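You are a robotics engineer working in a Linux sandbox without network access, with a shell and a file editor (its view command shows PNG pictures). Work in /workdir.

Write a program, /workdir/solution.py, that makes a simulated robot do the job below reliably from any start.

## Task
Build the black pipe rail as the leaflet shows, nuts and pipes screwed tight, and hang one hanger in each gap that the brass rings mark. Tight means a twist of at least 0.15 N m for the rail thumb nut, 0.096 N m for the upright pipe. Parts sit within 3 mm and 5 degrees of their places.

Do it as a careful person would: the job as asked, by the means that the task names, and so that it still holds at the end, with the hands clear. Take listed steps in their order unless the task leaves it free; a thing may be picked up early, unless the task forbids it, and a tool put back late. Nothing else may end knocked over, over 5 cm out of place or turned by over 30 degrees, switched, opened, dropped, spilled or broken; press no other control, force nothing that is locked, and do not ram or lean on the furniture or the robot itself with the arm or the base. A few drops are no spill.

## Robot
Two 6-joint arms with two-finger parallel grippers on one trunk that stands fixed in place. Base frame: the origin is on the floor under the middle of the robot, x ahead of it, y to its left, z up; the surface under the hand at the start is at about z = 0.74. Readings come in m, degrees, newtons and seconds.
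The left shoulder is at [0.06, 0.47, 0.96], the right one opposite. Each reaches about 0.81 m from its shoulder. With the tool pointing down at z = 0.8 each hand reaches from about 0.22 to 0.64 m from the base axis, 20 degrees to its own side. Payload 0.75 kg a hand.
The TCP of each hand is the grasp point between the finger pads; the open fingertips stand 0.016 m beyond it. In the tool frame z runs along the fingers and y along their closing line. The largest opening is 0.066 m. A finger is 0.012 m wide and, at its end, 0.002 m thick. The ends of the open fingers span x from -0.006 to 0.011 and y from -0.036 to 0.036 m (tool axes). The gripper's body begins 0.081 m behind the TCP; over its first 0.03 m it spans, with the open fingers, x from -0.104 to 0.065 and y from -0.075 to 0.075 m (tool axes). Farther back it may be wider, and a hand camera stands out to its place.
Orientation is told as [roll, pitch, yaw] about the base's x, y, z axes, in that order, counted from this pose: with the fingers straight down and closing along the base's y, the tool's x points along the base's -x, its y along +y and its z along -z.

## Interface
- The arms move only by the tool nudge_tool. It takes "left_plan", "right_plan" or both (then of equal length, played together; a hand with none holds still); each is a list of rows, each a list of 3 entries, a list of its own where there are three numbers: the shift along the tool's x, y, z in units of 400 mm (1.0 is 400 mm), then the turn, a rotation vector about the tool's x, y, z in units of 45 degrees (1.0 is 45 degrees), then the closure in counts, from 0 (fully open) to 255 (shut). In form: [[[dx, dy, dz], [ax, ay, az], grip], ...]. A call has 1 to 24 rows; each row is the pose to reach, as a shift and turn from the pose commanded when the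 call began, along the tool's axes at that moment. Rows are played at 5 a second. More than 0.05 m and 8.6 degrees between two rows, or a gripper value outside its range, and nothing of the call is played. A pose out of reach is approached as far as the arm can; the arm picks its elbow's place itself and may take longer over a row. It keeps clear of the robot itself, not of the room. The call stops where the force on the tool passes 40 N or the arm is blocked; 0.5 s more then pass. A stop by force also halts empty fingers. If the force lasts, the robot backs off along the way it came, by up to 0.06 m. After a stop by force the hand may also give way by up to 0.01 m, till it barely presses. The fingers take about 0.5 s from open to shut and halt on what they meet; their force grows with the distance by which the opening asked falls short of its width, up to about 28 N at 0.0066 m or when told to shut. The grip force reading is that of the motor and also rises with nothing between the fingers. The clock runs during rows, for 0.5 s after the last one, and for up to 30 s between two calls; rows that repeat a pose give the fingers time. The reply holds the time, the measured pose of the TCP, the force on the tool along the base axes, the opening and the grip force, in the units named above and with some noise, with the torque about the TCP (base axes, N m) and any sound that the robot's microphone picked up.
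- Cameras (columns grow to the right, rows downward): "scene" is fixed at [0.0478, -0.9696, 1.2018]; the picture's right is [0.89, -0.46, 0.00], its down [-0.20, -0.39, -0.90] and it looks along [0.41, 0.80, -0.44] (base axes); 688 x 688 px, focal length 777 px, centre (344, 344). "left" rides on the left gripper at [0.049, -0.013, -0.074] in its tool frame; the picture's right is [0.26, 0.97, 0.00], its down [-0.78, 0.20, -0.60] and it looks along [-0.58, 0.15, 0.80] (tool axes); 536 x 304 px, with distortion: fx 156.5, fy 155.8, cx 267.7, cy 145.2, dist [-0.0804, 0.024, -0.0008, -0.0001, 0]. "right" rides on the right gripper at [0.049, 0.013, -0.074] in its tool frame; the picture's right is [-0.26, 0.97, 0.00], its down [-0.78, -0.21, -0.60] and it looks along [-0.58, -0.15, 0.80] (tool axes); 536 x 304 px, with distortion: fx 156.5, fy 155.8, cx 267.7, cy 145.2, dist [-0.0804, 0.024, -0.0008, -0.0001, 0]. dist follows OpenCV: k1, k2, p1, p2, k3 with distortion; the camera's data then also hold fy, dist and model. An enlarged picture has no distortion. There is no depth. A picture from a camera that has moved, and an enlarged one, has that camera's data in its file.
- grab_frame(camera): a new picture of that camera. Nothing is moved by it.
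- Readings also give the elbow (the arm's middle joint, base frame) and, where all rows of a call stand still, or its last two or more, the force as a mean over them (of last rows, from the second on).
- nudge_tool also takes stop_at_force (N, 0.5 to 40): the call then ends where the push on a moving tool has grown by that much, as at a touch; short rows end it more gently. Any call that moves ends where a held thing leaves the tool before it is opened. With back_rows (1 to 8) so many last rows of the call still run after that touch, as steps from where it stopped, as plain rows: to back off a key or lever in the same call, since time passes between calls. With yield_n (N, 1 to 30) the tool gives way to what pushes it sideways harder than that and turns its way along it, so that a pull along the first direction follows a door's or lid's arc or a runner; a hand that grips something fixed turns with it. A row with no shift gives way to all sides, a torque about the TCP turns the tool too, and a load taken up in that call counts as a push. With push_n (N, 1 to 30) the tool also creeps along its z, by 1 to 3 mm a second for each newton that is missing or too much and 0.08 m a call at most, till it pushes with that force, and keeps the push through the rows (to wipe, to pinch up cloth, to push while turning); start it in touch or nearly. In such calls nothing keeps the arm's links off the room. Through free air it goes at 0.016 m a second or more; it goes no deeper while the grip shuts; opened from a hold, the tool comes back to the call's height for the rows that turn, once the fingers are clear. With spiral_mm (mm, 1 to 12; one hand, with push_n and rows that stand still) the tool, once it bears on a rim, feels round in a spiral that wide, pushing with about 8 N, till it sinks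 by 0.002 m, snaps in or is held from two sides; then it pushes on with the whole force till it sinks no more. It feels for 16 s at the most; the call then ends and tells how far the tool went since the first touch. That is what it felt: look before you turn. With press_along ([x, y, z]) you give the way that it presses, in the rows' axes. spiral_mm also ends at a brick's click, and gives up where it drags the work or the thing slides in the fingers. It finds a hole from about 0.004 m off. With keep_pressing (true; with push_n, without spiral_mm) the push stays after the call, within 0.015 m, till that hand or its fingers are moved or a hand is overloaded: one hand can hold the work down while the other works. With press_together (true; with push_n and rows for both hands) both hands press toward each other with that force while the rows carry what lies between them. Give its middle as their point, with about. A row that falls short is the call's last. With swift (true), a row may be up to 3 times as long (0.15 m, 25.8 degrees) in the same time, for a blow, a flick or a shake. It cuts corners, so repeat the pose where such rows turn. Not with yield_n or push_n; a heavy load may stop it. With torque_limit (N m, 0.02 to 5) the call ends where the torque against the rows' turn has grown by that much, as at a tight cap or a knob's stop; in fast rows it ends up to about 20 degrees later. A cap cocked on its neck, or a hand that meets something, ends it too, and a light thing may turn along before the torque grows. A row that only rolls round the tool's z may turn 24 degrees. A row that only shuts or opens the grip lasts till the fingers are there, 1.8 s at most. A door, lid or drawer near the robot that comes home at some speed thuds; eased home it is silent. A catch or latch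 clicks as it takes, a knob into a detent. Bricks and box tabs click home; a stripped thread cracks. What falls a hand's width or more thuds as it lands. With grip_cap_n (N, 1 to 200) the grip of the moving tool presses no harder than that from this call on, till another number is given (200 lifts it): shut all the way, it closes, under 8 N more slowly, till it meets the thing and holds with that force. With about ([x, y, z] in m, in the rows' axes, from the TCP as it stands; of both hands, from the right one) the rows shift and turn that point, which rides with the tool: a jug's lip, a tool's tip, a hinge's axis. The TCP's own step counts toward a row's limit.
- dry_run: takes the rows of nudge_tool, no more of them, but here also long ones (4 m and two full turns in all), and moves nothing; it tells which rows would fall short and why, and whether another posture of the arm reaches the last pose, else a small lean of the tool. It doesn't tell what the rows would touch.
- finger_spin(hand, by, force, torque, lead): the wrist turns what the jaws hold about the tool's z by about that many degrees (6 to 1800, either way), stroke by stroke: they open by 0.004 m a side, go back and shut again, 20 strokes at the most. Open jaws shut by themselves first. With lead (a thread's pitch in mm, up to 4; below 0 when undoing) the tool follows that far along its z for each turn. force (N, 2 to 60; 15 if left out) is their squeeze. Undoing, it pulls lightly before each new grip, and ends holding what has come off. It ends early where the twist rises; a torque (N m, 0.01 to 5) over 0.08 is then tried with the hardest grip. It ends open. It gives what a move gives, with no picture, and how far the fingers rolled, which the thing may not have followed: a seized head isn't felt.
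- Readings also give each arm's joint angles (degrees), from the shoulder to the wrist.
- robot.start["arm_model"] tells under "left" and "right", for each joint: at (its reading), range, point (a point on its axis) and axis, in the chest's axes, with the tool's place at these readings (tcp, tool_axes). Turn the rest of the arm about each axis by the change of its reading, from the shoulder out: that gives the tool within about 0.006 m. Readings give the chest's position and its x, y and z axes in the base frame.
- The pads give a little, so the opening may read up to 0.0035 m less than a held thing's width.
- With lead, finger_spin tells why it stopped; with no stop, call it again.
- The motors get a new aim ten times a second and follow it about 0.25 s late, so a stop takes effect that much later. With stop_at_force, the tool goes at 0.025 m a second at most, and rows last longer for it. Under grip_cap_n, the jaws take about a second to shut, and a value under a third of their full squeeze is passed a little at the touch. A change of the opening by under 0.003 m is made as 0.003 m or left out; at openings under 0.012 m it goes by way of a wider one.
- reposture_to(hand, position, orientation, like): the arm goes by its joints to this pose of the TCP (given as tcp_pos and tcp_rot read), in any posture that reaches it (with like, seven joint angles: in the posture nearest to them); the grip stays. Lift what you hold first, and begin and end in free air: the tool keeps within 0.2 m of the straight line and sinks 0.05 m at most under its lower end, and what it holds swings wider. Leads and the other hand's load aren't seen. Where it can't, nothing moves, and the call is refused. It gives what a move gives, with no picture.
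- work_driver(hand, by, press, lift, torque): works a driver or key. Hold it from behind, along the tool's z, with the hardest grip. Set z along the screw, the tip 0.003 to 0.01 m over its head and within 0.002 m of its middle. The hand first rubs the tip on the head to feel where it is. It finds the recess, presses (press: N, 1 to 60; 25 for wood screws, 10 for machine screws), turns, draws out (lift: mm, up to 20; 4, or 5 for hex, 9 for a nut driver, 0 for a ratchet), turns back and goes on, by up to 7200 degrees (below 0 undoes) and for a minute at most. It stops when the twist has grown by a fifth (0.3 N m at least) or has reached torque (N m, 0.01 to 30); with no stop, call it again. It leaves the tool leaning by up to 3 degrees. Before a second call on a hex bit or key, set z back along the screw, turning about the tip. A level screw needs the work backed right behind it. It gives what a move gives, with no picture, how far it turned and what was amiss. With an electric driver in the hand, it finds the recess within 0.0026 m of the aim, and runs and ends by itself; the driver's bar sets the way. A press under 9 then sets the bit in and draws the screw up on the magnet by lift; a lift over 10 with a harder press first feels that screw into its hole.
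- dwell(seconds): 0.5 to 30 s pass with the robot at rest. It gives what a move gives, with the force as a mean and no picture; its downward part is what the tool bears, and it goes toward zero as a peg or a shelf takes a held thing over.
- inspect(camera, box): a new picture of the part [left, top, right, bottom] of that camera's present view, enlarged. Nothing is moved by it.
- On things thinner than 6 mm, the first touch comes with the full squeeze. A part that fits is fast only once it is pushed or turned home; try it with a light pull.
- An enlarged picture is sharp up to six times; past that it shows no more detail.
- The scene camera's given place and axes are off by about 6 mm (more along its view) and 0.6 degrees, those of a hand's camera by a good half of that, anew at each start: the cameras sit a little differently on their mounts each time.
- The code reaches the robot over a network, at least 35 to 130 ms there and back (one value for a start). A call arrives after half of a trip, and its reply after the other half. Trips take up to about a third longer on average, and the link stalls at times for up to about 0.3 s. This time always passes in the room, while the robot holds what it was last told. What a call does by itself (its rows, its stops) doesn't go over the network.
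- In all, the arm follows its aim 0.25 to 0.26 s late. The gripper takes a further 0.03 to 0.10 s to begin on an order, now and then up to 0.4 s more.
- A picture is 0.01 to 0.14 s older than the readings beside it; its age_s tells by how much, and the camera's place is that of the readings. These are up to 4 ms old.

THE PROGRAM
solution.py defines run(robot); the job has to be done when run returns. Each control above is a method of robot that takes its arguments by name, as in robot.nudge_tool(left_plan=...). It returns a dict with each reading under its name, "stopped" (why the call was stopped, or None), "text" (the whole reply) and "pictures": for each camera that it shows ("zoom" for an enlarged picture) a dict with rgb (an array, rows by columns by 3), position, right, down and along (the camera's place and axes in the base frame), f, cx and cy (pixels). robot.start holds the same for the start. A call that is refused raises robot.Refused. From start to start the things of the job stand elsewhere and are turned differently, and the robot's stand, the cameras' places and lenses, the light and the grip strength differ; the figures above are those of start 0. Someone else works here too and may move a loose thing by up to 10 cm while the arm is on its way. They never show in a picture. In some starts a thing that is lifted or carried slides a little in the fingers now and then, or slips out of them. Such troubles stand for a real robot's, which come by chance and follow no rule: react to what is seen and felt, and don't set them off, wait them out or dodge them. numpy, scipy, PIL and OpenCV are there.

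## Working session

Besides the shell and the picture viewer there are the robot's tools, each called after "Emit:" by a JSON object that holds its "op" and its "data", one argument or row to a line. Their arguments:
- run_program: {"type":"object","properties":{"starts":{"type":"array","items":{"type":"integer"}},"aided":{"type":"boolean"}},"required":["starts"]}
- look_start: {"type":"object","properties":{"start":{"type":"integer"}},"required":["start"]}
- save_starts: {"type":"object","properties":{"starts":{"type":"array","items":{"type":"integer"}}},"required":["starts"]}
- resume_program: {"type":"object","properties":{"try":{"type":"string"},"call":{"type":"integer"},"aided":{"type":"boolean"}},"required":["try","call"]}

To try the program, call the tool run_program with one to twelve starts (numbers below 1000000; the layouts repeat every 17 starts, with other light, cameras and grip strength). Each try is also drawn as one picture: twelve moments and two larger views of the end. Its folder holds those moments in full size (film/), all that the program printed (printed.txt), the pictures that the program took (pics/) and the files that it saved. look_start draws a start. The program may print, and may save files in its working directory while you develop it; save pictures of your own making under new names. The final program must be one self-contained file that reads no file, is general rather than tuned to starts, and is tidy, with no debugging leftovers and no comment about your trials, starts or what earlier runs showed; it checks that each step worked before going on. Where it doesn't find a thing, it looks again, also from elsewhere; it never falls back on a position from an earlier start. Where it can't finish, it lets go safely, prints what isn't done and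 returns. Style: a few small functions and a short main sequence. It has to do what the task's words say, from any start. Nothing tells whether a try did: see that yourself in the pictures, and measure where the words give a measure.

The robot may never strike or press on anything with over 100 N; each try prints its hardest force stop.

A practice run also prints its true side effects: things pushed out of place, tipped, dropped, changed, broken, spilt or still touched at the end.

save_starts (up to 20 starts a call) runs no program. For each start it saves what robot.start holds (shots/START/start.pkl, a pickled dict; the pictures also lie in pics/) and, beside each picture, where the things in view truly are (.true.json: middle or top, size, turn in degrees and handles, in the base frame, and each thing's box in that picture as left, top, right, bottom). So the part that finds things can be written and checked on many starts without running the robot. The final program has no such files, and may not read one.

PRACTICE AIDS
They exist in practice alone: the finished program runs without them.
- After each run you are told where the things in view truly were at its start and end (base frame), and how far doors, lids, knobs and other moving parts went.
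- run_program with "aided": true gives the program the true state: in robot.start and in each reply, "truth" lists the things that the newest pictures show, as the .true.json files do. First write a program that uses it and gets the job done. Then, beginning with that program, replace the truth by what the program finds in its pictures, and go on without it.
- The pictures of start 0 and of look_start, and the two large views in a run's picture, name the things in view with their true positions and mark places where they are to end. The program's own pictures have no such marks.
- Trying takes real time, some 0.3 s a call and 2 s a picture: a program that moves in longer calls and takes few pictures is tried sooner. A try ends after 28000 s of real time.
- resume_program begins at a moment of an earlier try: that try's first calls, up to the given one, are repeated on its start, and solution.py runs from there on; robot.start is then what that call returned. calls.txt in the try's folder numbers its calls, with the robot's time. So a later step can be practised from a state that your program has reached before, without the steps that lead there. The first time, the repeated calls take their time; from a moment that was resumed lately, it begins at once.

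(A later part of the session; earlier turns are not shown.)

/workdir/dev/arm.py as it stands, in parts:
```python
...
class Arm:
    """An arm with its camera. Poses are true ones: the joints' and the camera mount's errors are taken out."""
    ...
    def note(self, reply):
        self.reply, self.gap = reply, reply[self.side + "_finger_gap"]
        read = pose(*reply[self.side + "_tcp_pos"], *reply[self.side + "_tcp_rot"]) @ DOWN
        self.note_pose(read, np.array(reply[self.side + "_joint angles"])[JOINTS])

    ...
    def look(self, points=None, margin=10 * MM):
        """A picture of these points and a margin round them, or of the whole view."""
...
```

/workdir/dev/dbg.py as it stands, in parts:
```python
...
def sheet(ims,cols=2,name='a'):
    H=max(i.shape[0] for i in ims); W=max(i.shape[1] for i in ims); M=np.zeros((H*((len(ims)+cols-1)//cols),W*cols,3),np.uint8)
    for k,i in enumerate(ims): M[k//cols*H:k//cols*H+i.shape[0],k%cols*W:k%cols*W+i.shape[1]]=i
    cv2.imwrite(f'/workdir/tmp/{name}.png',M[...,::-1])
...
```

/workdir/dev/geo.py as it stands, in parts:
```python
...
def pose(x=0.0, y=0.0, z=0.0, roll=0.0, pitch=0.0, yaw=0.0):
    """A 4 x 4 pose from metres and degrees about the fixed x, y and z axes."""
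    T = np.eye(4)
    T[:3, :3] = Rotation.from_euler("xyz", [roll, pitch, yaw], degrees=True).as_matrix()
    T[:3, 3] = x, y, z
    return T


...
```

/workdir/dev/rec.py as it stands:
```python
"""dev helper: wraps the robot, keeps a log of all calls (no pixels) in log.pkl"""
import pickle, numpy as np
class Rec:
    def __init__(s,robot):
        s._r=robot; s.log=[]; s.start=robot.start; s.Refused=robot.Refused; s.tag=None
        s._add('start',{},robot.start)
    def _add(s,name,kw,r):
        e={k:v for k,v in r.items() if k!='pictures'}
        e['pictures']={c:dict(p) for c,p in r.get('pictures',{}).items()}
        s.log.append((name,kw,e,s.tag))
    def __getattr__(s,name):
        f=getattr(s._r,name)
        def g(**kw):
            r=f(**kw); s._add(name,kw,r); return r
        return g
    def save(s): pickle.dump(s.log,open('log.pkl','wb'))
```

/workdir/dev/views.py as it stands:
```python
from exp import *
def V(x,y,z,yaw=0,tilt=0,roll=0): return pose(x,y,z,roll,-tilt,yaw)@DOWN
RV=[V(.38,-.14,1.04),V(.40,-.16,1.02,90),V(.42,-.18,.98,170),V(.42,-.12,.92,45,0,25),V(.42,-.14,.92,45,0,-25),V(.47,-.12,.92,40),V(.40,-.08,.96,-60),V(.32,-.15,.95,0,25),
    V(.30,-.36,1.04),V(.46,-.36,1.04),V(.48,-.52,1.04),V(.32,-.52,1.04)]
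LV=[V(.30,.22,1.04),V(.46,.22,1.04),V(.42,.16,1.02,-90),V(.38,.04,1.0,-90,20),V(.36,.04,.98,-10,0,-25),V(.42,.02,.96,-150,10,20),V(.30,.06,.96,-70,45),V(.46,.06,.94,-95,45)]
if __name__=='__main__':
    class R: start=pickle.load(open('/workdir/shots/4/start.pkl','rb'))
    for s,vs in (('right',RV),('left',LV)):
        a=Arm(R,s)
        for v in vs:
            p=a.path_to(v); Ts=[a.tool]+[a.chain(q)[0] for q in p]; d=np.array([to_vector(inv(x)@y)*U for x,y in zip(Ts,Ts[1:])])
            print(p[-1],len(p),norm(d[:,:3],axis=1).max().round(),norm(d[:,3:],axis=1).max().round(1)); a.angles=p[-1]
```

Emit:
{"op": "run_program", "data": {
  "starts": [100,101,102,103,104,105,106,107,108]
}}

```text
start 100: the program ran to its end; ended at 59 s after 45 calls; force stops 0; side effects: none; picture: runs/016_start100/film.png
truly, at the start (base frame, m): oak base middle [0.43, -0.1, 0.761], turned -90.0 degrees; pipe flange middle [0.369, -0.352, 0.752], turned -86.0 degrees; brass collar middle [0.457, -0.345, 0.754], turned -86.0 degrees; pipe flange middle [0.376, -0.444, 0.752], turned -86.0 degrees; brass collar middle [0.494, -0.43, 0.754], turned 99.0 degrees; oak brace middle [0.429, -0.512, 0.763], turned 4.0 degrees; top rail middle [0.463, 0.37, 0.763], turned 25.0 degrees; small hanger middle [0.309, 0.188, 0.796], turned 1.0 degrees; small hanger middle [0.343, 0.188, 0.796], turned 1.0 degrees; small hanger middle [0.377, 0.189, 0.796], turned 1.0 degrees; small hanger middle [0.411, 0.189, 0.796], turned 1.0 degrees; small hanger middle [0.445, 0.19, 0.796], turned 1.0 degrees; small hanger middle [0.479, 0.191, 0.796], turned 1.0 degrees; rail thumb nut middle [0.272, -0.422, 0.754], turned -87.0 degrees; rail thumb nut middle [0.294, -0.382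, 0.754], turned -86.0 degrees; upright pipe middle [0.531, -0.34, 0.819], turned -86.0 degrees
truly, at the end (base frame, m): oak base middle [0.43, -0.1, 0.761], turned -90.0 degrees; pipe flange middle [0.369, -0.352, 0.752], turned -86.0 degrees; brass collar middle [0.457, -0.345, 0.754], turned -86.0 degrees; pipe flange middle [0.376, -0.444, 0.752], turned -86.0 degrees; brass collar middle [0.494, -0.43, 0.754], turned 99.0 degrees; oak brace middle [0.429, -0.512, 0.763], turned 4.0 degrees; top rail middle [0.463, 0.37, 0.763], turned 25.0 degrees; small hanger middle [0.309, 0.188, 0.796], turned 1.0 degrees; small hanger middle [0.343, 0.188, 0.796], turned 1.0 degrees; small hanger middle [0.377, 0.189, 0.796], turned 1.0 degrees; small hanger middle [0.411, 0.189, 0.796], turned 1.0 degrees; small hanger middle [0.445, 0.19, 0.796], turned 1.0 degrees; small hanger middle [0.479, 0.191, 0.796], turned 1.0 degrees; rail thumb nut middle [0.272, -0.422, 0.754], turned -87.0 degrees; rail thumb nut middle [0.294, -0.382, 0.754], turned -86.0 degrees; upright pipe middle [0.531, -0.34, 0.819], turned -86.0 degrees

start 101: the program ran to its end; ended at 57 s after 45 calls; force stops 0; side effects: none; picture: runs/016_start101/film.png
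truly, at the start (base frame, m): oak base middle [0.388, -0.199, 0.761], turned 7.0 degrees; pipe flange middle [0.318, -0.445, 0.752], turned -94.0 degrees; brass collar middle [0.274, -0.326, 0.75], turned 136.0 degrees; pipe flange middle [0.312, -0.537, 0.752], turned -94.0 degrees; brass collar middle [0.392, -0.446, 0.754], turned -83.0 degrees; oak brace middle [0.355, -0.612, 0.763], turned -4.0 degrees; top rail middle [0.38, 0.206, 0.765], turned -2.0 degrees; small hanger middle [0.251, 0.092, 0.796], turned -2.0 degrees; small hanger middle [0.285, 0.091, 0.796], turned -2.0 degrees; small hanger middle [0.319, 0.09, 0.796], turned -2.0 degrees; small hanger middle [0.353, 0.089, 0.796], turned -2.0 degrees; small hanger middle [0.387, 0.088, 0.796], turned -2.0 degrees; small hanger middle [0.421, 0.087, 0.796], turned -2.0 degrees; rail thumb nut middle [0.243, -0.421, 0.754], turned -94.0 degrees; rail thumb nut middle [0.226, -0.324, 0.75], turned 83.0 degrees; upright pipe middle [0.481, -0.457, 0.819], turned -94.0 degrees
truly, at the end (base frame, m): oak base middle [0.388, -0.199, 0.761], turned 7.0 degrees; pipe flange middle [0.318, -0.445, 0.752], turned -94.0 degrees; brass collar middle [0.274, -0.326, 0.75], turned 136.0 degrees; pipe flange middle [0.312, -0.537, 0.752], turned -94.0 degrees; brass collar middle [0.392, -0.446, 0.754], turned -83.0 degrees; oak brace middle [0.355, -0.612, 0.763], turned -4.0 degrees; top rail middle [0.38, 0.206, 0.765], turned -2.0 degrees; small hanger middle [0.251, 0.092, 0.796], turned -2.0 degrees; small hanger middle [0.285, 0.091, 0.796], turned -2.0 degrees; small hanger middle [0.319, 0.09, 0.796], turned -2.0 degrees; small hanger middle [0.353, 0.089, 0.796], turned -2.0 degrees; small hanger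 middle [0.387, 0.088, 0.796], turned -2.0 degrees; small hanger middle [0.421, 0.087, 0.796], turned -2.0 degrees; rail thumb nut middle [0.243, -0.421, 0.754], turned -94.0 degrees; rail thumb nut middle [0.226, -0.324, 0.75], turned 83.0 degrees; upright pipe middle [0.481, -0.457, 0.819], turned -94.0 degrees

start 102: the program ran to its end; ended at 59 s after 45 calls; force stops 0; side effects: none; picture: runs/016_start102/film.png
truly, at the start (base frame, m): oak base middle [0.408, -0.157, 0.761], turned -91.0 degrees; pipe flange middle [0.372, -0.4, 0.752], turned -90.0 degrees; brass collar middle [0.436, -0.395, 0.754], turned 93.0 degrees; pipe flange middle [0.372, -0.492, 0.752], turned -90.0 degrees; brass collar middle [0.47, -0.459, 0.754], turned -47.0 degrees; oak brace middle [0.42, -0.564, 0.763], turned 0.0 degrees; top rail middle [0.38, 0.282, 0.763], turned 164.0 degrees; small hanger middle [0.298, 0.15, 0.796], turned -4.0 degrees; small hanger middle [0.332, 0.148, 0.796], turned -4.0 degrees; small hanger middle [0.366, 0.146, 0.796], turned -4.0 degrees; small hanger middle [0.4, 0.143, 0.796], turned -4.0 degrees; small hanger middle [0.434, 0.141, 0.796], turned -4.0 degrees; small hanger middle [0.468, 0.138, 0.796], turned -4.0 degrees; rail thumb nut middle [0.295, -0.381, 0.754], turned -90.0 degrees; rail thumb nut middle [0.275, -0.273, 0.75], turned 144.0 degrees; upright pipe middle [0.535, -0.4, 0.819], turned -90.0 degrees
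truly, at the end (base frame, m): oak base middle [0.408, -0.157, 0.761], turned -91.0 degrees; pipe flange middle [0.372, -0.4, 0.752], turned -90.0 degrees; brass collar middle [0.436, -0.395, 0.754], turned 93.0 degrees; pipe flange middle [0.372, -0.492, 0.752], turned -90.0 degrees; brass collar middle [0.47, -0.459, 0.754], turned -47.0 degrees; oak brace middle [0.42, -0.564, 0.763], turned 0.0 degrees; top rail middle [0.38, 0.282, 0.763], turned 164.0 degrees; small hanger middle [0.298, 0.15, 0.796], turned -4.0 degrees; small hanger middle [0.332, 0.148, 0.796], turned -4.0 degrees; small hanger middle [0.366, 0.146, 0.796], turned -4.0 degrees; small hanger middle [0.4, 0.143, 0.796], turned -4.0 degrees; small hanger middle [0.434, 0.141, 0.796], turned -4.0 degrees; small hanger middle [0.468, 0.138, 0.796], turned -4.0 degrees; rail thumb nut middle [0.295, -0.381, 0.754], turned -90.0 degrees; rail thumb nut middle [0.275, -0.273, 0.75], turned 144.0 degrees; upright pipe middle [0.535, -0.4, 0.819], turned -90.0 degrees

start 103: the program ran to its end; ended at 58 s after 45 calls; force stops 0; side effects: none; picture: runs/016_start103/film.png
truly, at the start (base frame, m): oak base middle [0.478, -0.13, 0.761], turned 8.0 degrees; pipe flange middle [0.422, -0.4, 0.752], turned -90.0 degrees; brass collar middle [0.556, -0.27, 0.75], turned -99.0 degrees; pipe flange middle [0.422, -0.492, 0.752], turned -90.0 degrees; brass collar middle [0.506, -0.505, 0.754], turned 147.0 degrees; oak brace middle [0.47, -0.564, 0.763], turned 0.0 degrees; top rail middle [0.472, 0.26, 0.765], turned 2.0 degrees; small hanger middle [0.351, 0.139, 0.796], turned 2.0 degrees; small hanger middle [0.385, 0.14, 0.796], turned 2.0 degrees; small hanger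 middle [0.419, 0.141, 0.796], turned 2.0 degrees; small hanger middle [0.453, 0.142, 0.796], turned 2.0 degrees; small hanger middle [0.487, 0.143, 0.796], turned 2.0 degrees; small hanger middle [0.521, 0.144, 0.796], turned 2.0 degrees; rail thumb nut middle [0.345, -0.381, 0.754], turned -90.0 degrees; rail thumb nut middle [0.325, -0.461, 0.754], turned 134.0 degrees; upright pipe middle [0.585, -0.4, 0.819], turned -90.0 degrees
truly, at the end (base frame, m): oak base middle [0.478, -0.13, 0.761], turned 8.0 degrees; pipe flange middle [0.422, -0.4, 0.752], turned -90.0 degrees; brass collar middle [0.556, -0.27, 0.75], turned -99.0 degrees; pipe flange middle [0.422, -0.492, 0.752], turned -90.0 degrees; brass collar middle [0.506, -0.505, 0.754], turned 147.0 degrees; oak brace middle [0.47, -0.564, 0.763], turned 0.0 degrees; top rail middle [0.472, 0.26, 0.765], turned 2.0 degrees; small hanger middle [0.351, 0.139, 0.796], turned 2.0 degrees; small hanger middle [0.385, 0.14, 0.796], turned 2.0 degrees; small hanger middle [0.419, 0.141, 0.796], turned 2.0 degrees; small hanger middle [0.453, 0.142, 0.796], turned 2.0 degrees; small hanger middle [0.487, 0.143, 0.796], turned 2.0 degrees; small hanger middle [0.521, 0.144, 0.796], turned 2.0 degrees; rail thumb nut middle [0.345, -0.381, 0.754], turned -90.0 degrees; rail thumb nut middle [0.325, -0.461, 0.754], turned 134.0 degrees; upright pipe middle [0.585, -0.4, 0.819], turned -90.0 degrees

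start 104: the program ran to its end; ended at 62 s after 45 calls; force stops 0; side effects: none; picture: runs/016_start104/film.png
truly, at the start (base frame, m): oak base middle [0.492, -0.15, 0.761], turned 105.0 degrees; pipe flange middle [0.422, -0.4, 0.752], turned -90.0 degrees; brass collar middle [0.535, -0.405, 0.754], turned 138.0 degrees; pipe flange middle [0.422, -0.492, 0.752], turned -90.0 degrees; brass collar middle [0.504, -0.456, 0.754], turned 72.0 degrees; oak brace middle [0.47, -0.564, 0.763], turned 0.0 degrees; top rail middle [0.463, 0.267, 0.765], turned 2.0 degrees; small hanger middle [0.342, 0.145, 0.796], turned 2.0 degrees; small hanger middle [0.376, 0.146, 0.796], turned 2.0 degrees; small hanger middle [0.41, 0.147, 0.796], turned 2.0 degrees; small hanger middle [0.444, 0.148, 0.796], turned 2.0 degrees; small hanger middle [0.478, 0.15, 0.796], turned 2.0 degrees; small hanger middle [0.512, 0.151, 0.796], turned 2.0 degrees; rail thumb nut middle [0.329, -0.34, 0.752], turned 81.0 degrees; rail thumb nut middle [0.345, -0.424, 0.754], turned -90.0 degrees; upright pipe middle [0.585, -0.4, 0.819], turned -90.0 degrees
truly, at the end (base frame, m): oak base middle [0.492, -0.15, 0.761], turned 105.0 degrees; pipe flange middle [0.422, -0.4, 0.752], turned -90.0 degrees; brass collar middle [0.535, -0.405, 0.754], turned 138.0 degrees; pipe flange middle [0.422, -0.492, 0.752], turned -90.0 degrees; brass collar middle [0.504, -0.456, 0.754], turned 72.0 degrees; oak brace middle [0.47, -0.564, 0.763], turned 0.0 degrees; top rail middle [0.463, 0.267, 0.765], turned 2.0 degrees; small hanger middle [0.342, 0.145, 0.796], turned 2.0 degrees; small hanger middle [0.376, 0.146, 0.796], turned 2.0 degrees; small hanger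 middle [0.41, 0.147, 0.796], turned 2.0 degrees; small hanger middle [0.444, 0.148, 0.796], turned 2.0 degrees; small hanger middle [0.478, 0.15, 0.796], turned 2.0 degrees; small hanger middle [0.512, 0.151, 0.796], turned 2.0 degrees; rail thumb nut middle [0.329, -0.34, 0.752], turned 81.0 degrees; rail thumb nut middle [0.345, -0.424, 0.754], turned -90.0 degrees; upright pipe middle [0.585, -0.4, 0.819], turned -90.0 degrees

start 105: the program ran to its end; ended at 59 s after 45 calls; force stops 0; side effects: none; picture: runs/016_start105/film.png
truly, at the start (base frame, m): oak base middle [0.441, -0.083, 0.761], turned 89.0 degrees; pipe flange middle [0.412, -0.354, 0.752], turned -90.0 degrees; brass collar middle [0.523, -0.354, 0.754], turned -125.0 degrees; pipe flange middle [0.412, -0.446, 0.752], turned -90.0 degrees; brass collar middle [0.529, -0.458, 0.754], turned 172.0 degrees; oak brace middle [0.461, -0.518, 0.763], turned 0.0 degrees; top rail middle [0.476, 0.327, 0.765], turned 1.0 degrees; small hanger middle [0.353, 0.207, 0.796], turned 1.0 degrees; small hanger middle [0.387, 0.208, 0.796], turned 1.0 degrees; small hanger middle [0.421, 0.208, 0.796], turned 1.0 degrees; small hanger middle [0.455, 0.209, 0.796], turned 1.0 degrees; small hanger middle [0.489, 0.209, 0.796], turned 1.0 degrees; small hanger middle [0.523, 0.21, 0.796], turned 1.0 degrees; rail thumb nut middle [0.324, -0.217, 0.75], turned -26.0 degrees; rail thumb nut middle [0.335, -0.378, 0.754], turned -90.0 degrees; upright pipe middle [0.575, -0.354, 0.819], turned -90.0 degrees
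truly, at the end (base frame, m): oak base middle [0.441, -0.083, 0.761], turned 89.0 degrees; pipe flange middle [0.412, -0.354, 0.752], turned -90.0 degrees; brass collar middle [0.523, -0.354, 0.754], turned -125.0 degrees; pipe flange middle [0.412, -0.446, 0.752], turned -90.0 degrees; brass collar middle [0.529, -0.458, 0.754], turned 172.0 degrees; oak brace middle [0.461, -0.518, 0.763], turned 0.0 degrees; top rail middle [0.476, 0.327, 0.765], turned 1.0 degrees; small hanger middle [0.353, 0.207, 0.796], turned 1.0 degrees; small hanger middle [0.387, 0.208, 0.796], turned 1.0 degrees; small hanger middle [0.421, 0.208, 0.796], turned 1.0 degrees; small hanger middle [0.455, 0.209, 0.796], turned 1.0 degrees; small hanger middle [0.489, 0.209, 0.796], turned 1.0 degrees; small hanger middle [0.523, 0.21, 0.796], turned 1.0 degrees; rail thumb nut middle [0.324, -0.217, 0.75], turned -26.0 degrees; rail thumb nut middle [0.335, -0.378, 0.754], turned -90.0 degrees; upright pipe middle [0.575, -0.354, 0.819], turned -90.0 degrees

start 106: the program ran to its end; ended at 57 s after 45 calls; force stops 0; side effects: none; picture: runs/016_start106/film.png
truly, at the start (base frame, m): oak base middle [0.476, -0.099, 0.761], turned -98.0 degrees; pipe flange middle [0.372, -0.35, 0.752], turned -90.0 degrees; brass collar middle [0.489, -0.36, 0.754], turned 63.0 degrees; pipe flange middle [0.372, -0.442, 0.752], turned -90.0 degrees; brass collar middle [0.437, -0.38, 0.754], turned -10.0 degrees; oak brace middle [0.42, -0.514, 0.763], turned 0.0 degrees; top rail middle [0.43, 0.327, 0.765], turned -2.0 degrees; small hanger middle [0.301, 0.214, 0.796], turned -2.0 degrees; small hanger middle [0.335, 0.213, 0.796], turned -2.0 degrees;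 small hanger middle [0.369, 0.212, 0.796], turned -2.0 degrees; small hanger middle [0.403, 0.21, 0.796], turned -2.0 degrees; small hanger middle [0.437, 0.209, 0.796], turned -2.0 degrees; small hanger middle [0.471, 0.208, 0.796], turned -2.0 degrees; rail thumb nut middle [0.295, -0.331, 0.754], turned -90.0 degrees; rail thumb nut middle [0.295, -0.374, 0.754], turned -90.0 degrees; upright pipe middle [0.535, -0.35, 0.819], turned -90.0 degrees
truly, at the end (base frame, m): oak base middle [0.476, -0.099, 0.761], turned -98.0 degrees; pipe flange middle [0.372, -0.35, 0.752], turned -90.0 degrees; brass collar middle [0.489, -0.36, 0.754], turned 63.0 degrees; pipe flange middle [0.372, -0.442, 0.752], turned -90.0 degrees; brass collar middle [0.437, -0.38, 0.754], turned -10.0 degrees; oak brace middle [0.42, -0.514, 0.763], turned 0.0 degrees; top rail middle [0.43, 0.327, 0.765], turned -2.0 degrees; small hanger middle [0.301, 0.214, 0.796], turned -2.0 degrees; small hanger middle [0.335, 0.213, 0.796], turned -2.0 degrees; small hanger middle [0.369, 0.212, 0.796], turned -2.0 degrees; small hanger middle [0.403, 0.21, 0.796], turned -2.0 degrees; small hanger middle [0.437, 0.209, 0.796], turned -2.0 degrees; small hanger middle [0.471, 0.208, 0.796], turned -2.0 degrees; rail thumb nut middle [0.295, -0.331, 0.754], turned -90.0 degrees; rail thumb nut middle [0.295, -0.374, 0.754], turned -90.0 degrees; upright pipe middle [0.535, -0.35, 0.819], turned -90.0 degrees

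start 107: the program ran to its end; ended at 56 s after 45 calls; force stops 0; side effects: none; picture: runs/016_start107/film.png
truly, at the start (base frame, m): oak base middle [0.413, -0.065, 0.761], turned -13.0 degrees; pipe flange middle [0.381, -0.354, 0.752], turned -93.0 degrees; brass collar middle [0.458, -0.352, 0.754], turned -175.0 degrees; pipe flange middle [0.376, -0.446, 0.752], turned -93.0 degrees; brass collar middle [0.464, -0.45, 0.754], turned -93.0 degrees; oak brace middle [0.421, -0.52, 0.763], turned -3.0 degrees; top rail middle [0.42, 0.36, 0.763], turned 16.0 degrees; small hanger middle [0.299, 0.188, 0.796], turned 3.0 degrees; small hanger middle [0.333, 0.19, 0.796], turned 3.0 degrees; small hanger middle [0.367, 0.192, 0.796], turned 3.0 degrees; small hanger middle [0.401, 0.193, 0.796], turned 3.0 degrees; small hanger middle [0.435, 0.195, 0.796], turned 3.0 degrees; small hanger middle [0.469, 0.197, 0.796], turned 3.0 degrees; rail thumb nut middle [0.286, -0.323, 0.754], turned -65.0 degrees; rail thumb nut middle [0.303, -0.374, 0.754], turned -93.0 degrees; upright pipe middle [0.544, -0.362, 0.819], turned -93.0 degrees
truly, at the end (base frame, m): oak base middle [0.413, -0.065, 0.761], turned -13.0 degrees; pipe flange middle [0.381, -0.354, 0.752], turned -93.0 degrees; brass collar middle [0.458, -0.352, 0.754], turned -175.0 degrees; pipe flange middle [0.376, -0.446, 0.752], turned -93.0 degrees; brass collar middle [0.464, -0.45, 0.754], turned -93.0 degrees; oak brace middle [0.421, -0.52, 0.763], turned -3.0 degrees; top rail middle [0.42, 0.36, 0.763], turned 16.0 degrees; small hanger middle [0.299, 0.188, 0.796], turned 3.0 degrees; small hanger middle [0.333, 0.19, 0.796], turned 3.0 degrees;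 small hanger middle [0.367, 0.192, 0.796], turned 3.0 degrees; small hanger middle [0.401, 0.193, 0.796], turned 3.0 degrees; small hanger middle [0.435, 0.195, 0.796], turned 3.0 degrees; small hanger middle [0.469, 0.197, 0.796], turned 3.0 degrees; rail thumb nut middle [0.286, -0.323, 0.754], turned -65.0 degrees; rail thumb nut middle [0.303, -0.374, 0.754], turned -93.0 degrees; upright pipe middle [0.544, -0.362, 0.819], turned -93.0 degrees

start 108: the program ran to its end; ended at 57 s after 45 calls; force stops 0; side effects: none; picture: runs/016_start108/film.png
truly, at the start (base frame, m): oak base middle [0.483, -0.152, 0.761], turned 69.0 degrees; pipe flange middle [0.41, -0.404, 0.752], turned -89.0 degrees; brass collar middle [0.528, -0.439, 0.754], turned -88.0 degrees; pipe flange middle [0.412, -0.496, 0.752], turned -89.0 degrees; brass collar middle [0.5, -0.494, 0.754], turned -89.0 degrees; oak brace middle [0.462, -0.567, 0.763], turned 1.0 degrees; top rail middle [0.478, 0.266, 0.765], turned -1.0 degrees; small hanger middle [0.35, 0.151, 0.796], turned -1.0 degrees; small hanger middle [0.384, 0.15, 0.796], turned -1.0 degrees; small hanger middle [0.418, 0.149, 0.796], turned -1.0 degrees; small hanger middle [0.452, 0.148, 0.796], turned -1.0 degrees; small hanger middle [0.486, 0.147, 0.796], turned -1.0 degrees; small hanger middle [0.52, 0.147, 0.796], turned -1.0 degrees; rail thumb nut middle [0.333, -0.387, 0.754], turned -89.0 degrees; rail thumb nut middle [0.334, -0.43, 0.754], turned -89.0 degrees; upright pipe middle [0.573, -0.401, 0.819], turned -89.0 degrees
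truly, at the end (base frame, m): oak base middle [0.483, -0.152, 0.761], turned 69.0 degrees; pipe flange middle [0.41, -0.404, 0.752], turned -89.0 degrees; brass collar middle [0.528, -0.439, 0.754], turned -88.0 degrees; pipe flange middle [0.412, -0.496, 0.752], turned -89.0 degrees; brass collar middle [0.5, -0.494, 0.754], turned -89.0 degrees; oak brace middle [0.462, -0.567, 0.763], turned 1.0 degrees; top rail middle [0.478, 0.266, 0.765], turned -1.0 degrees; small hanger middle [0.35, 0.151, 0.796], turned -1.0 degrees; small hanger middle [0.384, 0.15, 0.796], turned -1.0 degrees; small hanger middle [0.418, 0.149, 0.796], turned -1.0 degrees; small hanger middle [0.452, 0.148, 0.796], turned -1.0 degrees; small hanger middle [0.486, 0.147, 0.796], turned -1.0 degrees; small hanger middle [0.52, 0.147, 0.796], turned -1.0 degrees; rail thumb nut middle [0.333, -0.387, 0.754], turned -89.0 degrees; rail thumb nut middle [0.334, -0.43, 0.754], turned -89.0 degrees; upright pipe middle [0.573, -0.401, 0.819], turned -89.0 degrees
```

Emit:
{"op": "run_program", "data": {
  "starts": [109,110,111,112,113,114,115,116]
}}

```text
start 109: the program ran to its end; ended at 56 s after 45 calls; force stops 0; side effects: none; picture: runs/017_start109/film.png
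truly, at the start (base frame, m): oak base middle [0.53, -0.1, 0.761], turned -69.0 degrees; pipe flange middle [0.436, -0.353, 0.752], turned -91.0 degrees; brass collar middle [0.37, -0.238, 0.75], turned -109.0 degrees; pipe flange middle [0.433, -0.445, 0.752], turned -91.0 degrees; brass collar middle [0.549, -0.412, 0.754], turned -149.0 degrees; oak brace middle [0.479, -0.518, 0.763], turned -1.0 degrees; top rail middle [0.474, 0.315, 0.765], turned 1.0 degrees; small hanger middle [0.351, 0.195, 0.796], turned 1.0 degrees; small hanger middle [0.385, 0.196, 0.796], turned 1.0 degrees; small hanger middle [0.419, 0.196, 0.796], turned 1.0 degrees; small hanger middle [0.453, 0.197, 0.796], turned 1.0 degrees; small hanger middle [0.487, 0.198, 0.796], turned 1.0 degrees; small hanger middle [0.521, 0.198, 0.796], turned 1.0 degrees; rail thumb nut middle [0.325, -0.219, 0.75], turned 61.0 degrees; rail thumb nut middle [0.358, -0.375, 0.754], turned -91.0 degrees; upright pipe middle [0.598, -0.357, 0.819], turned -91.0 degrees
truly, at the end (base frame, m): oak base middle [0.53, -0.1, 0.761], turned -69.0 degrees; pipe flange middle [0.436, -0.353, 0.752], turned -91.0 degrees; brass collar middle [0.37, -0.238, 0.75], turned -109.0 degrees; pipe flange middle [0.433, -0.445, 0.752], turned -91.0 degrees; brass collar middle [0.549, -0.412, 0.754], turned -149.0 degrees; oak brace middle [0.479, -0.518, 0.763], turned -1.0 degrees; top rail middle [0.474, 0.315, 0.765], turned 1.0 degrees; small hanger middle [0.351, 0.195, 0.796], turned 1.0 degrees; small hanger middle [0.385, 0.196, 0.796], turned 1.0 degrees; small hanger middle [0.419, 0.196, 0.796], turned 1.0 degrees; small hanger middle [0.453, 0.197, 0.796], turned 1.0 degrees; small hanger middle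 [0.487, 0.198, 0.796], turned 1.0 degrees; small hanger middle [0.521, 0.198, 0.796], turned 1.0 degrees; rail thumb nut middle [0.325, -0.219, 0.75], turned 61.0 degrees; rail thumb nut middle [0.358, -0.375, 0.754], turned -91.0 degrees; upright pipe middle [0.598, -0.357, 0.819], turned -91.0 degrees

start 110: the program ran to its end; ended at 60 s after 45 calls; force stops 0; side effects: none; picture: runs/017_start110/film.png
truly, at the start (base frame, m): oak base middle [0.409, -0.084, 0.761], turned 9.0 degrees; pipe flange middle [0.364, -0.406, 0.752], turned -90.0 degrees; brass collar middle [0.505, -0.335, 0.75], turned -36.0 degrees; pipe flange middle [0.365, -0.498, 0.752], turned -90.0 degrees; brass collar middle [0.449, -0.471, 0.754], turned -34.0 degrees; oak brace middle [0.413, -0.57, 0.763], turned 0.0 degrees; top rail middle [0.399, 0.326, 0.763], turned 23.0 degrees; small hanger middle [0.292, 0.145, 0.796], turned -4.0 degrees; small hanger middle [0.326, 0.143, 0.796], turned -4.0 degrees; small hanger middle [0.36, 0.14, 0.796], turned -4.0 degrees; small hanger middle [0.394, 0.138, 0.796], turned -4.0 degrees; small hanger middle [0.428, 0.136, 0.796], turned -4.0 degrees; small hanger middle [0.462, 0.133, 0.796], turned -4.0 degrees; rail thumb nut middle [0.287, -0.388, 0.754], turned -90.0 degrees; rail thumb nut middle [0.287, -0.431, 0.754], turned -90.0 degrees; upright pipe middle [0.527, -0.405, 0.819], turned -90.0 degrees
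truly, at the end (base frame, m): oak base middle [0.409, -0.084, 0.761], turned 9.0 degrees; pipe flange middle [0.364, -0.406, 0.752], turned -90.0 degrees; brass collar middle [0.505, -0.335, 0.75], turned -36.0 degrees; pipe flange middle [0.365, -0.498, 0.752], turned -90.0 degrees; brass collar middle [0.449, -0.471, 0.754], turned -34.0 degrees; oak brace middle [0.413, -0.57, 0.763], turned 0.0 degrees; top rail middle [0.399, 0.326, 0.763], turned 23.0 degrees; small hanger middle [0.292, 0.145, 0.796], turned -4.0 degrees; small hanger middle [0.326, 0.143, 0.796], turned -4.0 degrees; small hanger middle [0.36, 0.14, 0.796], turned -4.0 degrees; small hanger middle [0.394, 0.138, 0.796], turned -4.0 degrees; small hanger middle [0.428, 0.136, 0.796], turned -4.0 degrees; small hanger middle [0.462, 0.133, 0.796], turned -4.0 degrees; rail thumb nut middle [0.287, -0.388, 0.754], turned -90.0 degrees; rail thumb nut middle [0.287, -0.431, 0.754], turned -90.0 degrees; upright pipe middle [0.527, -0.405, 0.819], turned -90.0 degrees

start 111: the program ran to its end; ended at 57 s after 45 calls; force stops 0; side effects: none; picture: runs/017_start111/film.png
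truly, at the start (base frame, m): oak base middle [0.378, -0.07, 0.761], turned 26.0 degrees; pipe flange middle [0.326, -0.347, 0.752], turned -89.0 degrees; brass collar middle [0.416, -0.395, 0.754], turned 81.0 degrees; pipe flange middle [0.328, -0.439, 0.752], turned -89.0 degrees; brass collar middle [0.448, -0.321, 0.754], turned -53.0 degrees; oak brace middle [0.377, -0.51, 0.763], turned 1.0 degrees; top rail middle [0.37, 0.313, 0.765], turned 0.0 degrees; small hanger middle [0.245, 0.195, 0.796], turned 0.0 degrees; small hanger middle [0.279, 0.195, 0.796], turned 0.0 degrees; small hanger middle [0.313, 0.195, 0.796], turned 0.0 degrees; small hanger middle [0.347, 0.195, 0.796], turned 0.0 degrees; small hanger middle [0.381, 0.195, 0.796], turned 0.0 degrees; small hanger middle [0.415, 0.195, 0.796], turned 0.0 degrees; rail thumb nut middle [0.223, -0.252, 0.75], turned -121.0 degrees; rail thumb nut middle [0.231, -0.344, 0.754], turned -100.0 degrees; upright pipe middle [0.489, -0.344, 0.819], turned -89.0 degrees
truly, at the end (base frame, m): oak base middle [0.378, -0.07, 0.761], turned 26.0 degrees; pipe flange middle [0.326, -0.347, 0.752], turned -89.0 degrees; brass collar middle [0.416, -0.395, 0.754], turned 81.0 degrees; pipe flange middle [0.328, -0.439, 0.752], turned -89.0 degrees; brass collar middle [0.448, -0.321, 0.754], turned -53.0 degrees; oak brace middle [0.377, -0.51, 0.763], turned 1.0 degrees; top rail middle [0.37, 0.313, 0.765], turned 0.0 degrees; small hanger middle [0.245, 0.195, 0.796], turned 0.0 degrees; small hanger middle [0.279, 0.195, 0.796], turned 0.0 degrees; small hanger middle [0.313, 0.195, 0.796], turned 0.0 degrees; small hanger middle [0.347, 0.195, 0.796], turned 0.0 degrees; small hanger middle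 [0.381, 0.195, 0.796], turned 0.0 degrees; small hanger middle [0.415, 0.195, 0.796], turned 0.0 degrees; rail thumb nut middle [0.223, -0.252, 0.75], turned -121.0 degrees; rail thumb nut middle [0.231, -0.344, 0.754], turned -100.0 degrees; upright pipe middle [0.489, -0.344, 0.819], turned -89.0 degrees

start 112: the program ran to its end; ended at 61 s after 45 calls; force stops 0; side effects: none; picture: runs/017_start112/film.png
truly, at the start (base frame, m): oak base middle [0.416, -0.201, 0.761], turned -179.0 degrees; pipe flange middle [0.372, -0.45, 0.752], turned -90.0 degrees; brass collar middle [0.495, -0.448, 0.754], turned -176.0 degrees; pipe flange middle [0.372, -0.542, 0.752], turned -90.0 degrees; brass collar middle [0.472, -0.5, 0.754], turned 42.0 degrees; oak brace middle [0.42, -0.614, 0.763], turned 0.0 degrees; top rail middle [0.414, 0.225, 0.765], turned 3.0 degrees; small hanger middle [0.296, 0.101, 0.796], turned 3.0 degrees; small hanger middle [0.33, 0.103, 0.796], turned 3.0 degrees; small hanger middle [0.364, 0.104, 0.796], turned 3.0 degrees; small hanger middle [0.398, 0.106, 0.796], turned 3.0 degrees; small hanger middle [0.432, 0.108, 0.796], turned 3.0 degrees; small hanger middle [0.465, 0.11, 0.796], turned 3.0 degrees; rail thumb nut middle [0.295, -0.381, 0.75], turned -72.0 degrees; rail thumb nut middle [0.297, -0.331, 0.75], turned 135.0 degrees; upright pipe middle [0.535, -0.45, 0.819], turned -90.0 degrees
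truly, at the end (base frame, m): oak base middle [0.416, -0.201, 0.761], turned -179.0 degrees; pipe flange middle [0.372, -0.45, 0.752], turned -90.0 degrees; brass collar middle [0.495, -0.448, 0.754], turned -176.0 degrees; pipe flange middle [0.372, -0.542, 0.752], turned -90.0 degrees; brass collar middle [0.472, -0.5, 0.754], turned 42.0 degrees; oak brace middle [0.42, -0.614, 0.763], turned 0.0 degrees; top rail middle [0.414, 0.225, 0.765], turned 3.0 degrees; small hanger middle [0.296, 0.101, 0.796], turned 3.0 degrees; small hanger middle [0.33, 0.103, 0.796], turned 3.0 degrees; small hanger middle [0.364, 0.104, 0.796], turned 3.0 degrees; small hanger middle [0.398, 0.106, 0.796], turned 3.0 degrees; small hanger middle [0.432, 0.108, 0.796], turned 3.0 degrees; small hanger middle [0.465, 0.11, 0.796], turned 3.0 degrees; rail thumb nut middle [0.295, -0.381, 0.75], turned -72.0 degrees; rail thumb nut middle [0.297, -0.331, 0.75], turned 135.0 degrees; upright pipe middle [0.535, -0.45, 0.819], turned -90.0 degrees

start 113: the program ran to its end; ended at 56 s after 45 calls; force stops 0; side effects: none; picture: runs/017_start113/film.png
truly, at the start (base frame, m): oak base middle [0.391, -0.106, 0.761], turned -84.0 degrees; pipe flange middle [0.327, -0.355, 0.752], turned -92.0 degrees; brass collar middle [0.267, -0.281, 0.75], turned 89.0 degrees; pipe flange middle [0.323, -0.447, 0.752], turned -92.0 degrees; brass collar middle [0.42, -0.423, 0.754], turned -82.0 degrees; oak brace middle [0.368, -0.521, 0.763], turned -2.0 degrees; top rail middle [0.365, 0.314, 0.765], turned 3.0 degrees; small hanger middle [0.246, 0.19, 0.796], turned 3.0 degrees; small hanger middle [0.279, 0.192, 0.796], turned 3.0 degrees; small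 hanger middle [0.313, 0.194, 0.796], turned 3.0 degrees; small hanger middle [0.347, 0.195, 0.796], turned 3.0 degrees; small hanger middle [0.381, 0.197, 0.796], turned 3.0 degrees; small hanger middle [0.415, 0.199, 0.796], turned 3.0 degrees; rail thumb nut middle [0.251, -0.333, 0.754], turned -92.0 degrees; rail thumb nut middle [0.249, -0.376, 0.754], turned -92.0 degrees; upright pipe middle [0.49, -0.362, 0.819], turned -92.0 degrees
truly, at the end (base frame, m): oak base middle [0.391, -0.106, 0.761], turned -84.0 degrees; pipe flange middle [0.327, -0.355, 0.752], turned -92.0 degrees; brass collar middle [0.267, -0.281, 0.75], turned 89.0 degrees; pipe flange middle [0.323, -0.447, 0.752], turned -92.0 degrees; brass collar middle [0.42, -0.423, 0.754], turned -82.0 degrees; oak brace middle [0.368, -0.521, 0.763], turned -2.0 degrees; top rail middle [0.365, 0.314, 0.765], turned 3.0 degrees; small hanger middle [0.246, 0.19, 0.796], turned 3.0 degrees; small hanger middle [0.279, 0.192, 0.796], turned 3.0 degrees; small hanger middle [0.313, 0.194, 0.796], turned 3.0 degrees; small hanger middle [0.347, 0.195, 0.796], turned 3.0 degrees; small hanger middle [0.381, 0.197, 0.796], turned 3.0 degrees; small hanger middle [0.415, 0.199, 0.796], turned 3.0 degrees; rail thumb nut middle [0.251, -0.333, 0.754], turned -92.0 degrees; rail thumb nut middle [0.249, -0.376, 0.754], turned -92.0 degrees; upright pipe middle [0.49, -0.362, 0.819], turned -92.0 degrees

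start 114: the program ran to its end; ended at 58 s after 45 calls; force stops 0; side effects: none; picture: runs/017_start114/film.png
truly, at the start (base frame, m): oak base middle [0.419, -0.165, 0.761], turned -175.0 degrees; pipe flange middle [0.372, -0.4, 0.752], turned -90.0 degrees; brass collar middle [0.495, -0.496, 0.754], turned 138.0 degrees; pipe flange middle [0.372, -0.492, 0.752], turned -90.0 degrees; brass collar middle [0.468, -0.449, 0.754], turned -67.0 degrees; oak brace middle [0.42, -0.564, 0.763], turned 0.0 degrees; top rail middle [0.42, 0.263, 0.765], turned 0.0 degrees; small hanger middle [0.295, 0.145, 0.796], turned 0.0 degrees; small hanger middle [0.329, 0.145, 0.796], turned 0.0 degrees; small hanger middle [0.363, 0.145, 0.796], turned 0.0 degrees; small hanger middle [0.397, 0.145, 0.796], turned 0.0 degrees; small hanger middle [0.431, 0.145, 0.796], turned 0.0 degrees; small hanger middle [0.465, 0.145, 0.796], turned 0.0 degrees; rail thumb nut middle [0.295, -0.381, 0.754], turned -90.0 degrees; rail thumb nut middle [0.276, -0.293, 0.75], turned 172.0 degrees; upright pipe middle [0.535, -0.4, 0.819], turned -90.0 degrees
truly, at the end (base frame, m): oak base middle [0.419, -0.165, 0.761], turned -175.0 degrees; pipe flange middle [0.372, -0.4, 0.752], turned -90.0 degrees; brass collar middle [0.495, -0.496, 0.754], turned 138.0 degrees; pipe flange middle [0.372, -0.492, 0.752], turned -90.0 degrees; brass collar middle [0.468, -0.449, 0.754], turned -67.0 degrees; oak brace middle [0.42, -0.564, 0.763], turned 0.0 degrees; top rail middle [0.42, 0.263, 0.765], turned 0.0 degrees; small hanger middle [0.295, 0.145, 0.796], turned 0.0 degrees; small hanger middle [0.329, 0.145, 0.796], turned 0.0 degrees; small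 hanger middle [0.363, 0.145, 0.796], turned 0.0 degrees; small hanger middle [0.397, 0.145, 0.796], turned 0.0 degrees; small hanger middle [0.431, 0.145, 0.796], turned 0.0 degrees; small hanger middle [0.465, 0.145, 0.796], turned 0.0 degrees; rail thumb nut middle [0.295, -0.381, 0.754], turned -90.0 degrees; rail thumb nut middle [0.276, -0.293, 0.75], turned 172.0 degrees; upright pipe middle [0.535, -0.4, 0.819], turned -90.0 degrees

start 115: the program ran to its end; ended at 58 s after 45 calls; force stops 0; side effects: none; picture: runs/017_start115/film.png
truly, at the start (base frame, m): oak base middle [0.406, -0.104, 0.761], turned -83.0 degrees; pipe flange middle [0.339, -0.354, 0.752], turned -90.0 degrees; brass collar middle [0.448, -0.352, 0.754], turned 39.0 degrees; pipe flange middle [0.338, -0.446, 0.752], turned -90.0 degrees; brass collar middle [0.413, -0.424, 0.754], turned 111.0 degrees; oak brace middle [0.386, -0.518, 0.763], turned 0.0 degrees; top rail middle [0.38, 0.319, 0.765], turned -2.0 degrees; small hanger middle [0.251, 0.206, 0.796], turned -2.0 degrees; small hanger middle [0.284, 0.204, 0.796], turned -2.0 degrees; small hanger middle [0.318, 0.203, 0.796], turned -2.0 degrees; small hanger middle [0.352, 0.202, 0.796], turned -2.0 degrees; small hanger middle [0.386, 0.201, 0.796], turned -2.0 degrees; small hanger middle [0.42, 0.2, 0.796], turned -2.0 degrees; rail thumb nut middle [0.262, -0.334, 0.754], turned -90.0 degrees; rail thumb nut middle [0.256, -0.288, 0.75], turned -163.0 degrees; upright pipe middle [0.502, -0.355, 0.819], turned -90.0 degrees
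truly, at the end (base frame, m): oak base middle [0.406, -0.104, 0.761], turned -83.0 degrees; pipe flange middle [0.339, -0.354, 0.752], turned -90.0 degrees; brass collar middle [0.448, -0.352, 0.754], turned 39.0 degrees; pipe flange middle [0.338, -0.446, 0.752], turned -90.0 degrees; brass collar middle [0.413, -0.424, 0.754], turned 111.0 degrees; oak brace middle [0.386, -0.518, 0.763], turned 0.0 degrees; top rail middle [0.38, 0.319, 0.765], turned -2.0 degrees; small hanger middle [0.251, 0.206, 0.796], turned -2.0 degrees; small hanger middle [0.284, 0.204, 0.796], turned -2.0 degrees; small hanger middle [0.318, 0.203, 0.796], turned -2.0 degrees; small hanger middle [0.352, 0.202, 0.796], turned -2.0 degrees; small hanger middle [0.386, 0.201, 0.796], turned -2.0 degrees; small hanger middle [0.42, 0.2, 0.796], turned -2.0 degrees; rail thumb nut middle [0.262, -0.334, 0.754], turned -90.0 degrees; rail thumb nut middle [0.256, -0.288, 0.75], turned -163.0 degrees; upright pipe middle [0.502, -0.355, 0.819], turned -90.0 degrees

start 116: the program ran to its end; ended at 56 s after 45 calls; force stops 0; side effects: none; picture: runs/017_start116/film.png
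truly, at the start (base frame, m): oak base middle [0.478, -0.091, 0.761], turned -84.0 degrees; pipe flange middle [0.381, -0.345, 0.752], turned -88.0 degrees; brass collar middle [0.489, -0.351, 0.754], turned -5.0 degrees; pipe flange middle [0.384, -0.437, 0.752], turned -88.0 degrees; brass collar middle [0.457, -0.42, 0.754], turned 114.0 degrees; oak brace middle [0.435, -0.507, 0.763], turned 2.0 degrees; top rail middle [0.435, 0.319, 0.765], turned 0.0 degrees; small hanger middle [0.311, 0.2, 0.796], turned 0.0 degrees; small hanger middle [0.345, 0.2, 0.796], turned 0.0 degrees; small hanger middle [0.379, 0.2, 0.796], turned 0.0 degrees; small hanger middle [0.413, 0.201, 0.796], turned 0.0 degrees; small hanger middle [0.447, 0.201, 0.796], turned 0.0 degrees; small hanger middle [0.481, 0.201, 0.796], turned 0.0 degrees; rail thumb nut middle [0.304, -0.328, 0.754], turned -88.0 degrees; rail thumb nut middle [0.271, -0.218, 0.75], turned -76.0 degrees; upright pipe middle [0.544, -0.339, 0.819], turned -88.0 degrees
truly, at the end (base frame, m): oak base middle [0.478, -0.091, 0.761], turned -84.0 degrees; pipe flange middle [0.381, -0.345, 0.752], turned -88.0 degrees; brass collar middle [0.489, -0.351, 0.754], turned -5.0 degrees; pipe flange middle [0.384, -0.437, 0.752], turned -88.0 degrees; brass collar middle [0.457, -0.42, 0.754], turned 114.0 degrees; oak brace middle [0.435, -0.507, 0.763], turned 2.0 degrees; top rail middle [0.435, 0.319, 0.765], turned 0.0 degrees; small hanger middle [0.311, 0.2, 0.796], turned 0.0 degrees; small hanger middle [0.345, 0.2, 0.796], turned 0.0 degrees; small hanger middle [0.379, 0.2, 0.796], turned 0.0 degrees; small hanger middle [0.413, 0.201, 0.796], turned 0.0 degrees; small hanger middle [0.447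, 0.201, 0.796], turned 0.0 degrees; small hanger middle [0.481, 0.201, 0.796], turned 0.0 degrees; rail thumb nut middle [0.304, -0.328, 0.754], turned -88.0 degrees; rail thumb nut middle [0.271, -0.218, 0.75], turned -76.0 degrees; upright pipe middle [0.544, -0.339, 0.819], turned -88.0 degrees
```

```bash
cd /workdir
cat > dev/data.py <<'E'
from exp import *
import glob, lay
def load(s,log=None):
    L=pickle.load(open(log or glob.glob(f'/workdir/runs/01[67]_start{s}/log.pkl')[0],'rb'))
    class R: start=L[0][2]
    A={k:Arm(R,k) for k in('left','right')}; P={}
    for n,kw,r,tag in L[1:]:
        if n=='inspect' and kw['camera'] in A:
            a=A[kw['camera']]
            class Fake:
                def inspect(self,**k): return r
            a.robot=Fake(); P[tag]=a.look()
        elif 'left_tcp_pos' in r:
            for a in A.values(): a.note(r)
    return A,P
def things(s,name): return [t for t in lay.things(s%17) if t['name']==name]
def true_pose(t,z=None): return pose(*t['centre'][:2],t['foot_top_z'][0] if z is None else z,yaw=t['yaw'])
E
cd dev; cat > v9.py <<'E'
from data import *
ims=[]
for s in range(100,117):
    A,P=load(s); ims+=[cv2.resize(P['right',k].rgb,None,fx=.6,fy=.6,interpolation=cv2.INTER_AREA) for k in ((0,9)[s%2],)]
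sheet(ims+[cv2.resize(P['right',k].rgb,None,fx=.6,fy=.6,interpolation=cv2.INTER_AREA) for k in (2,4,7)],5)
E
rm ../tmp/a.png; python3 v9.py
```

```text
(no output)
```

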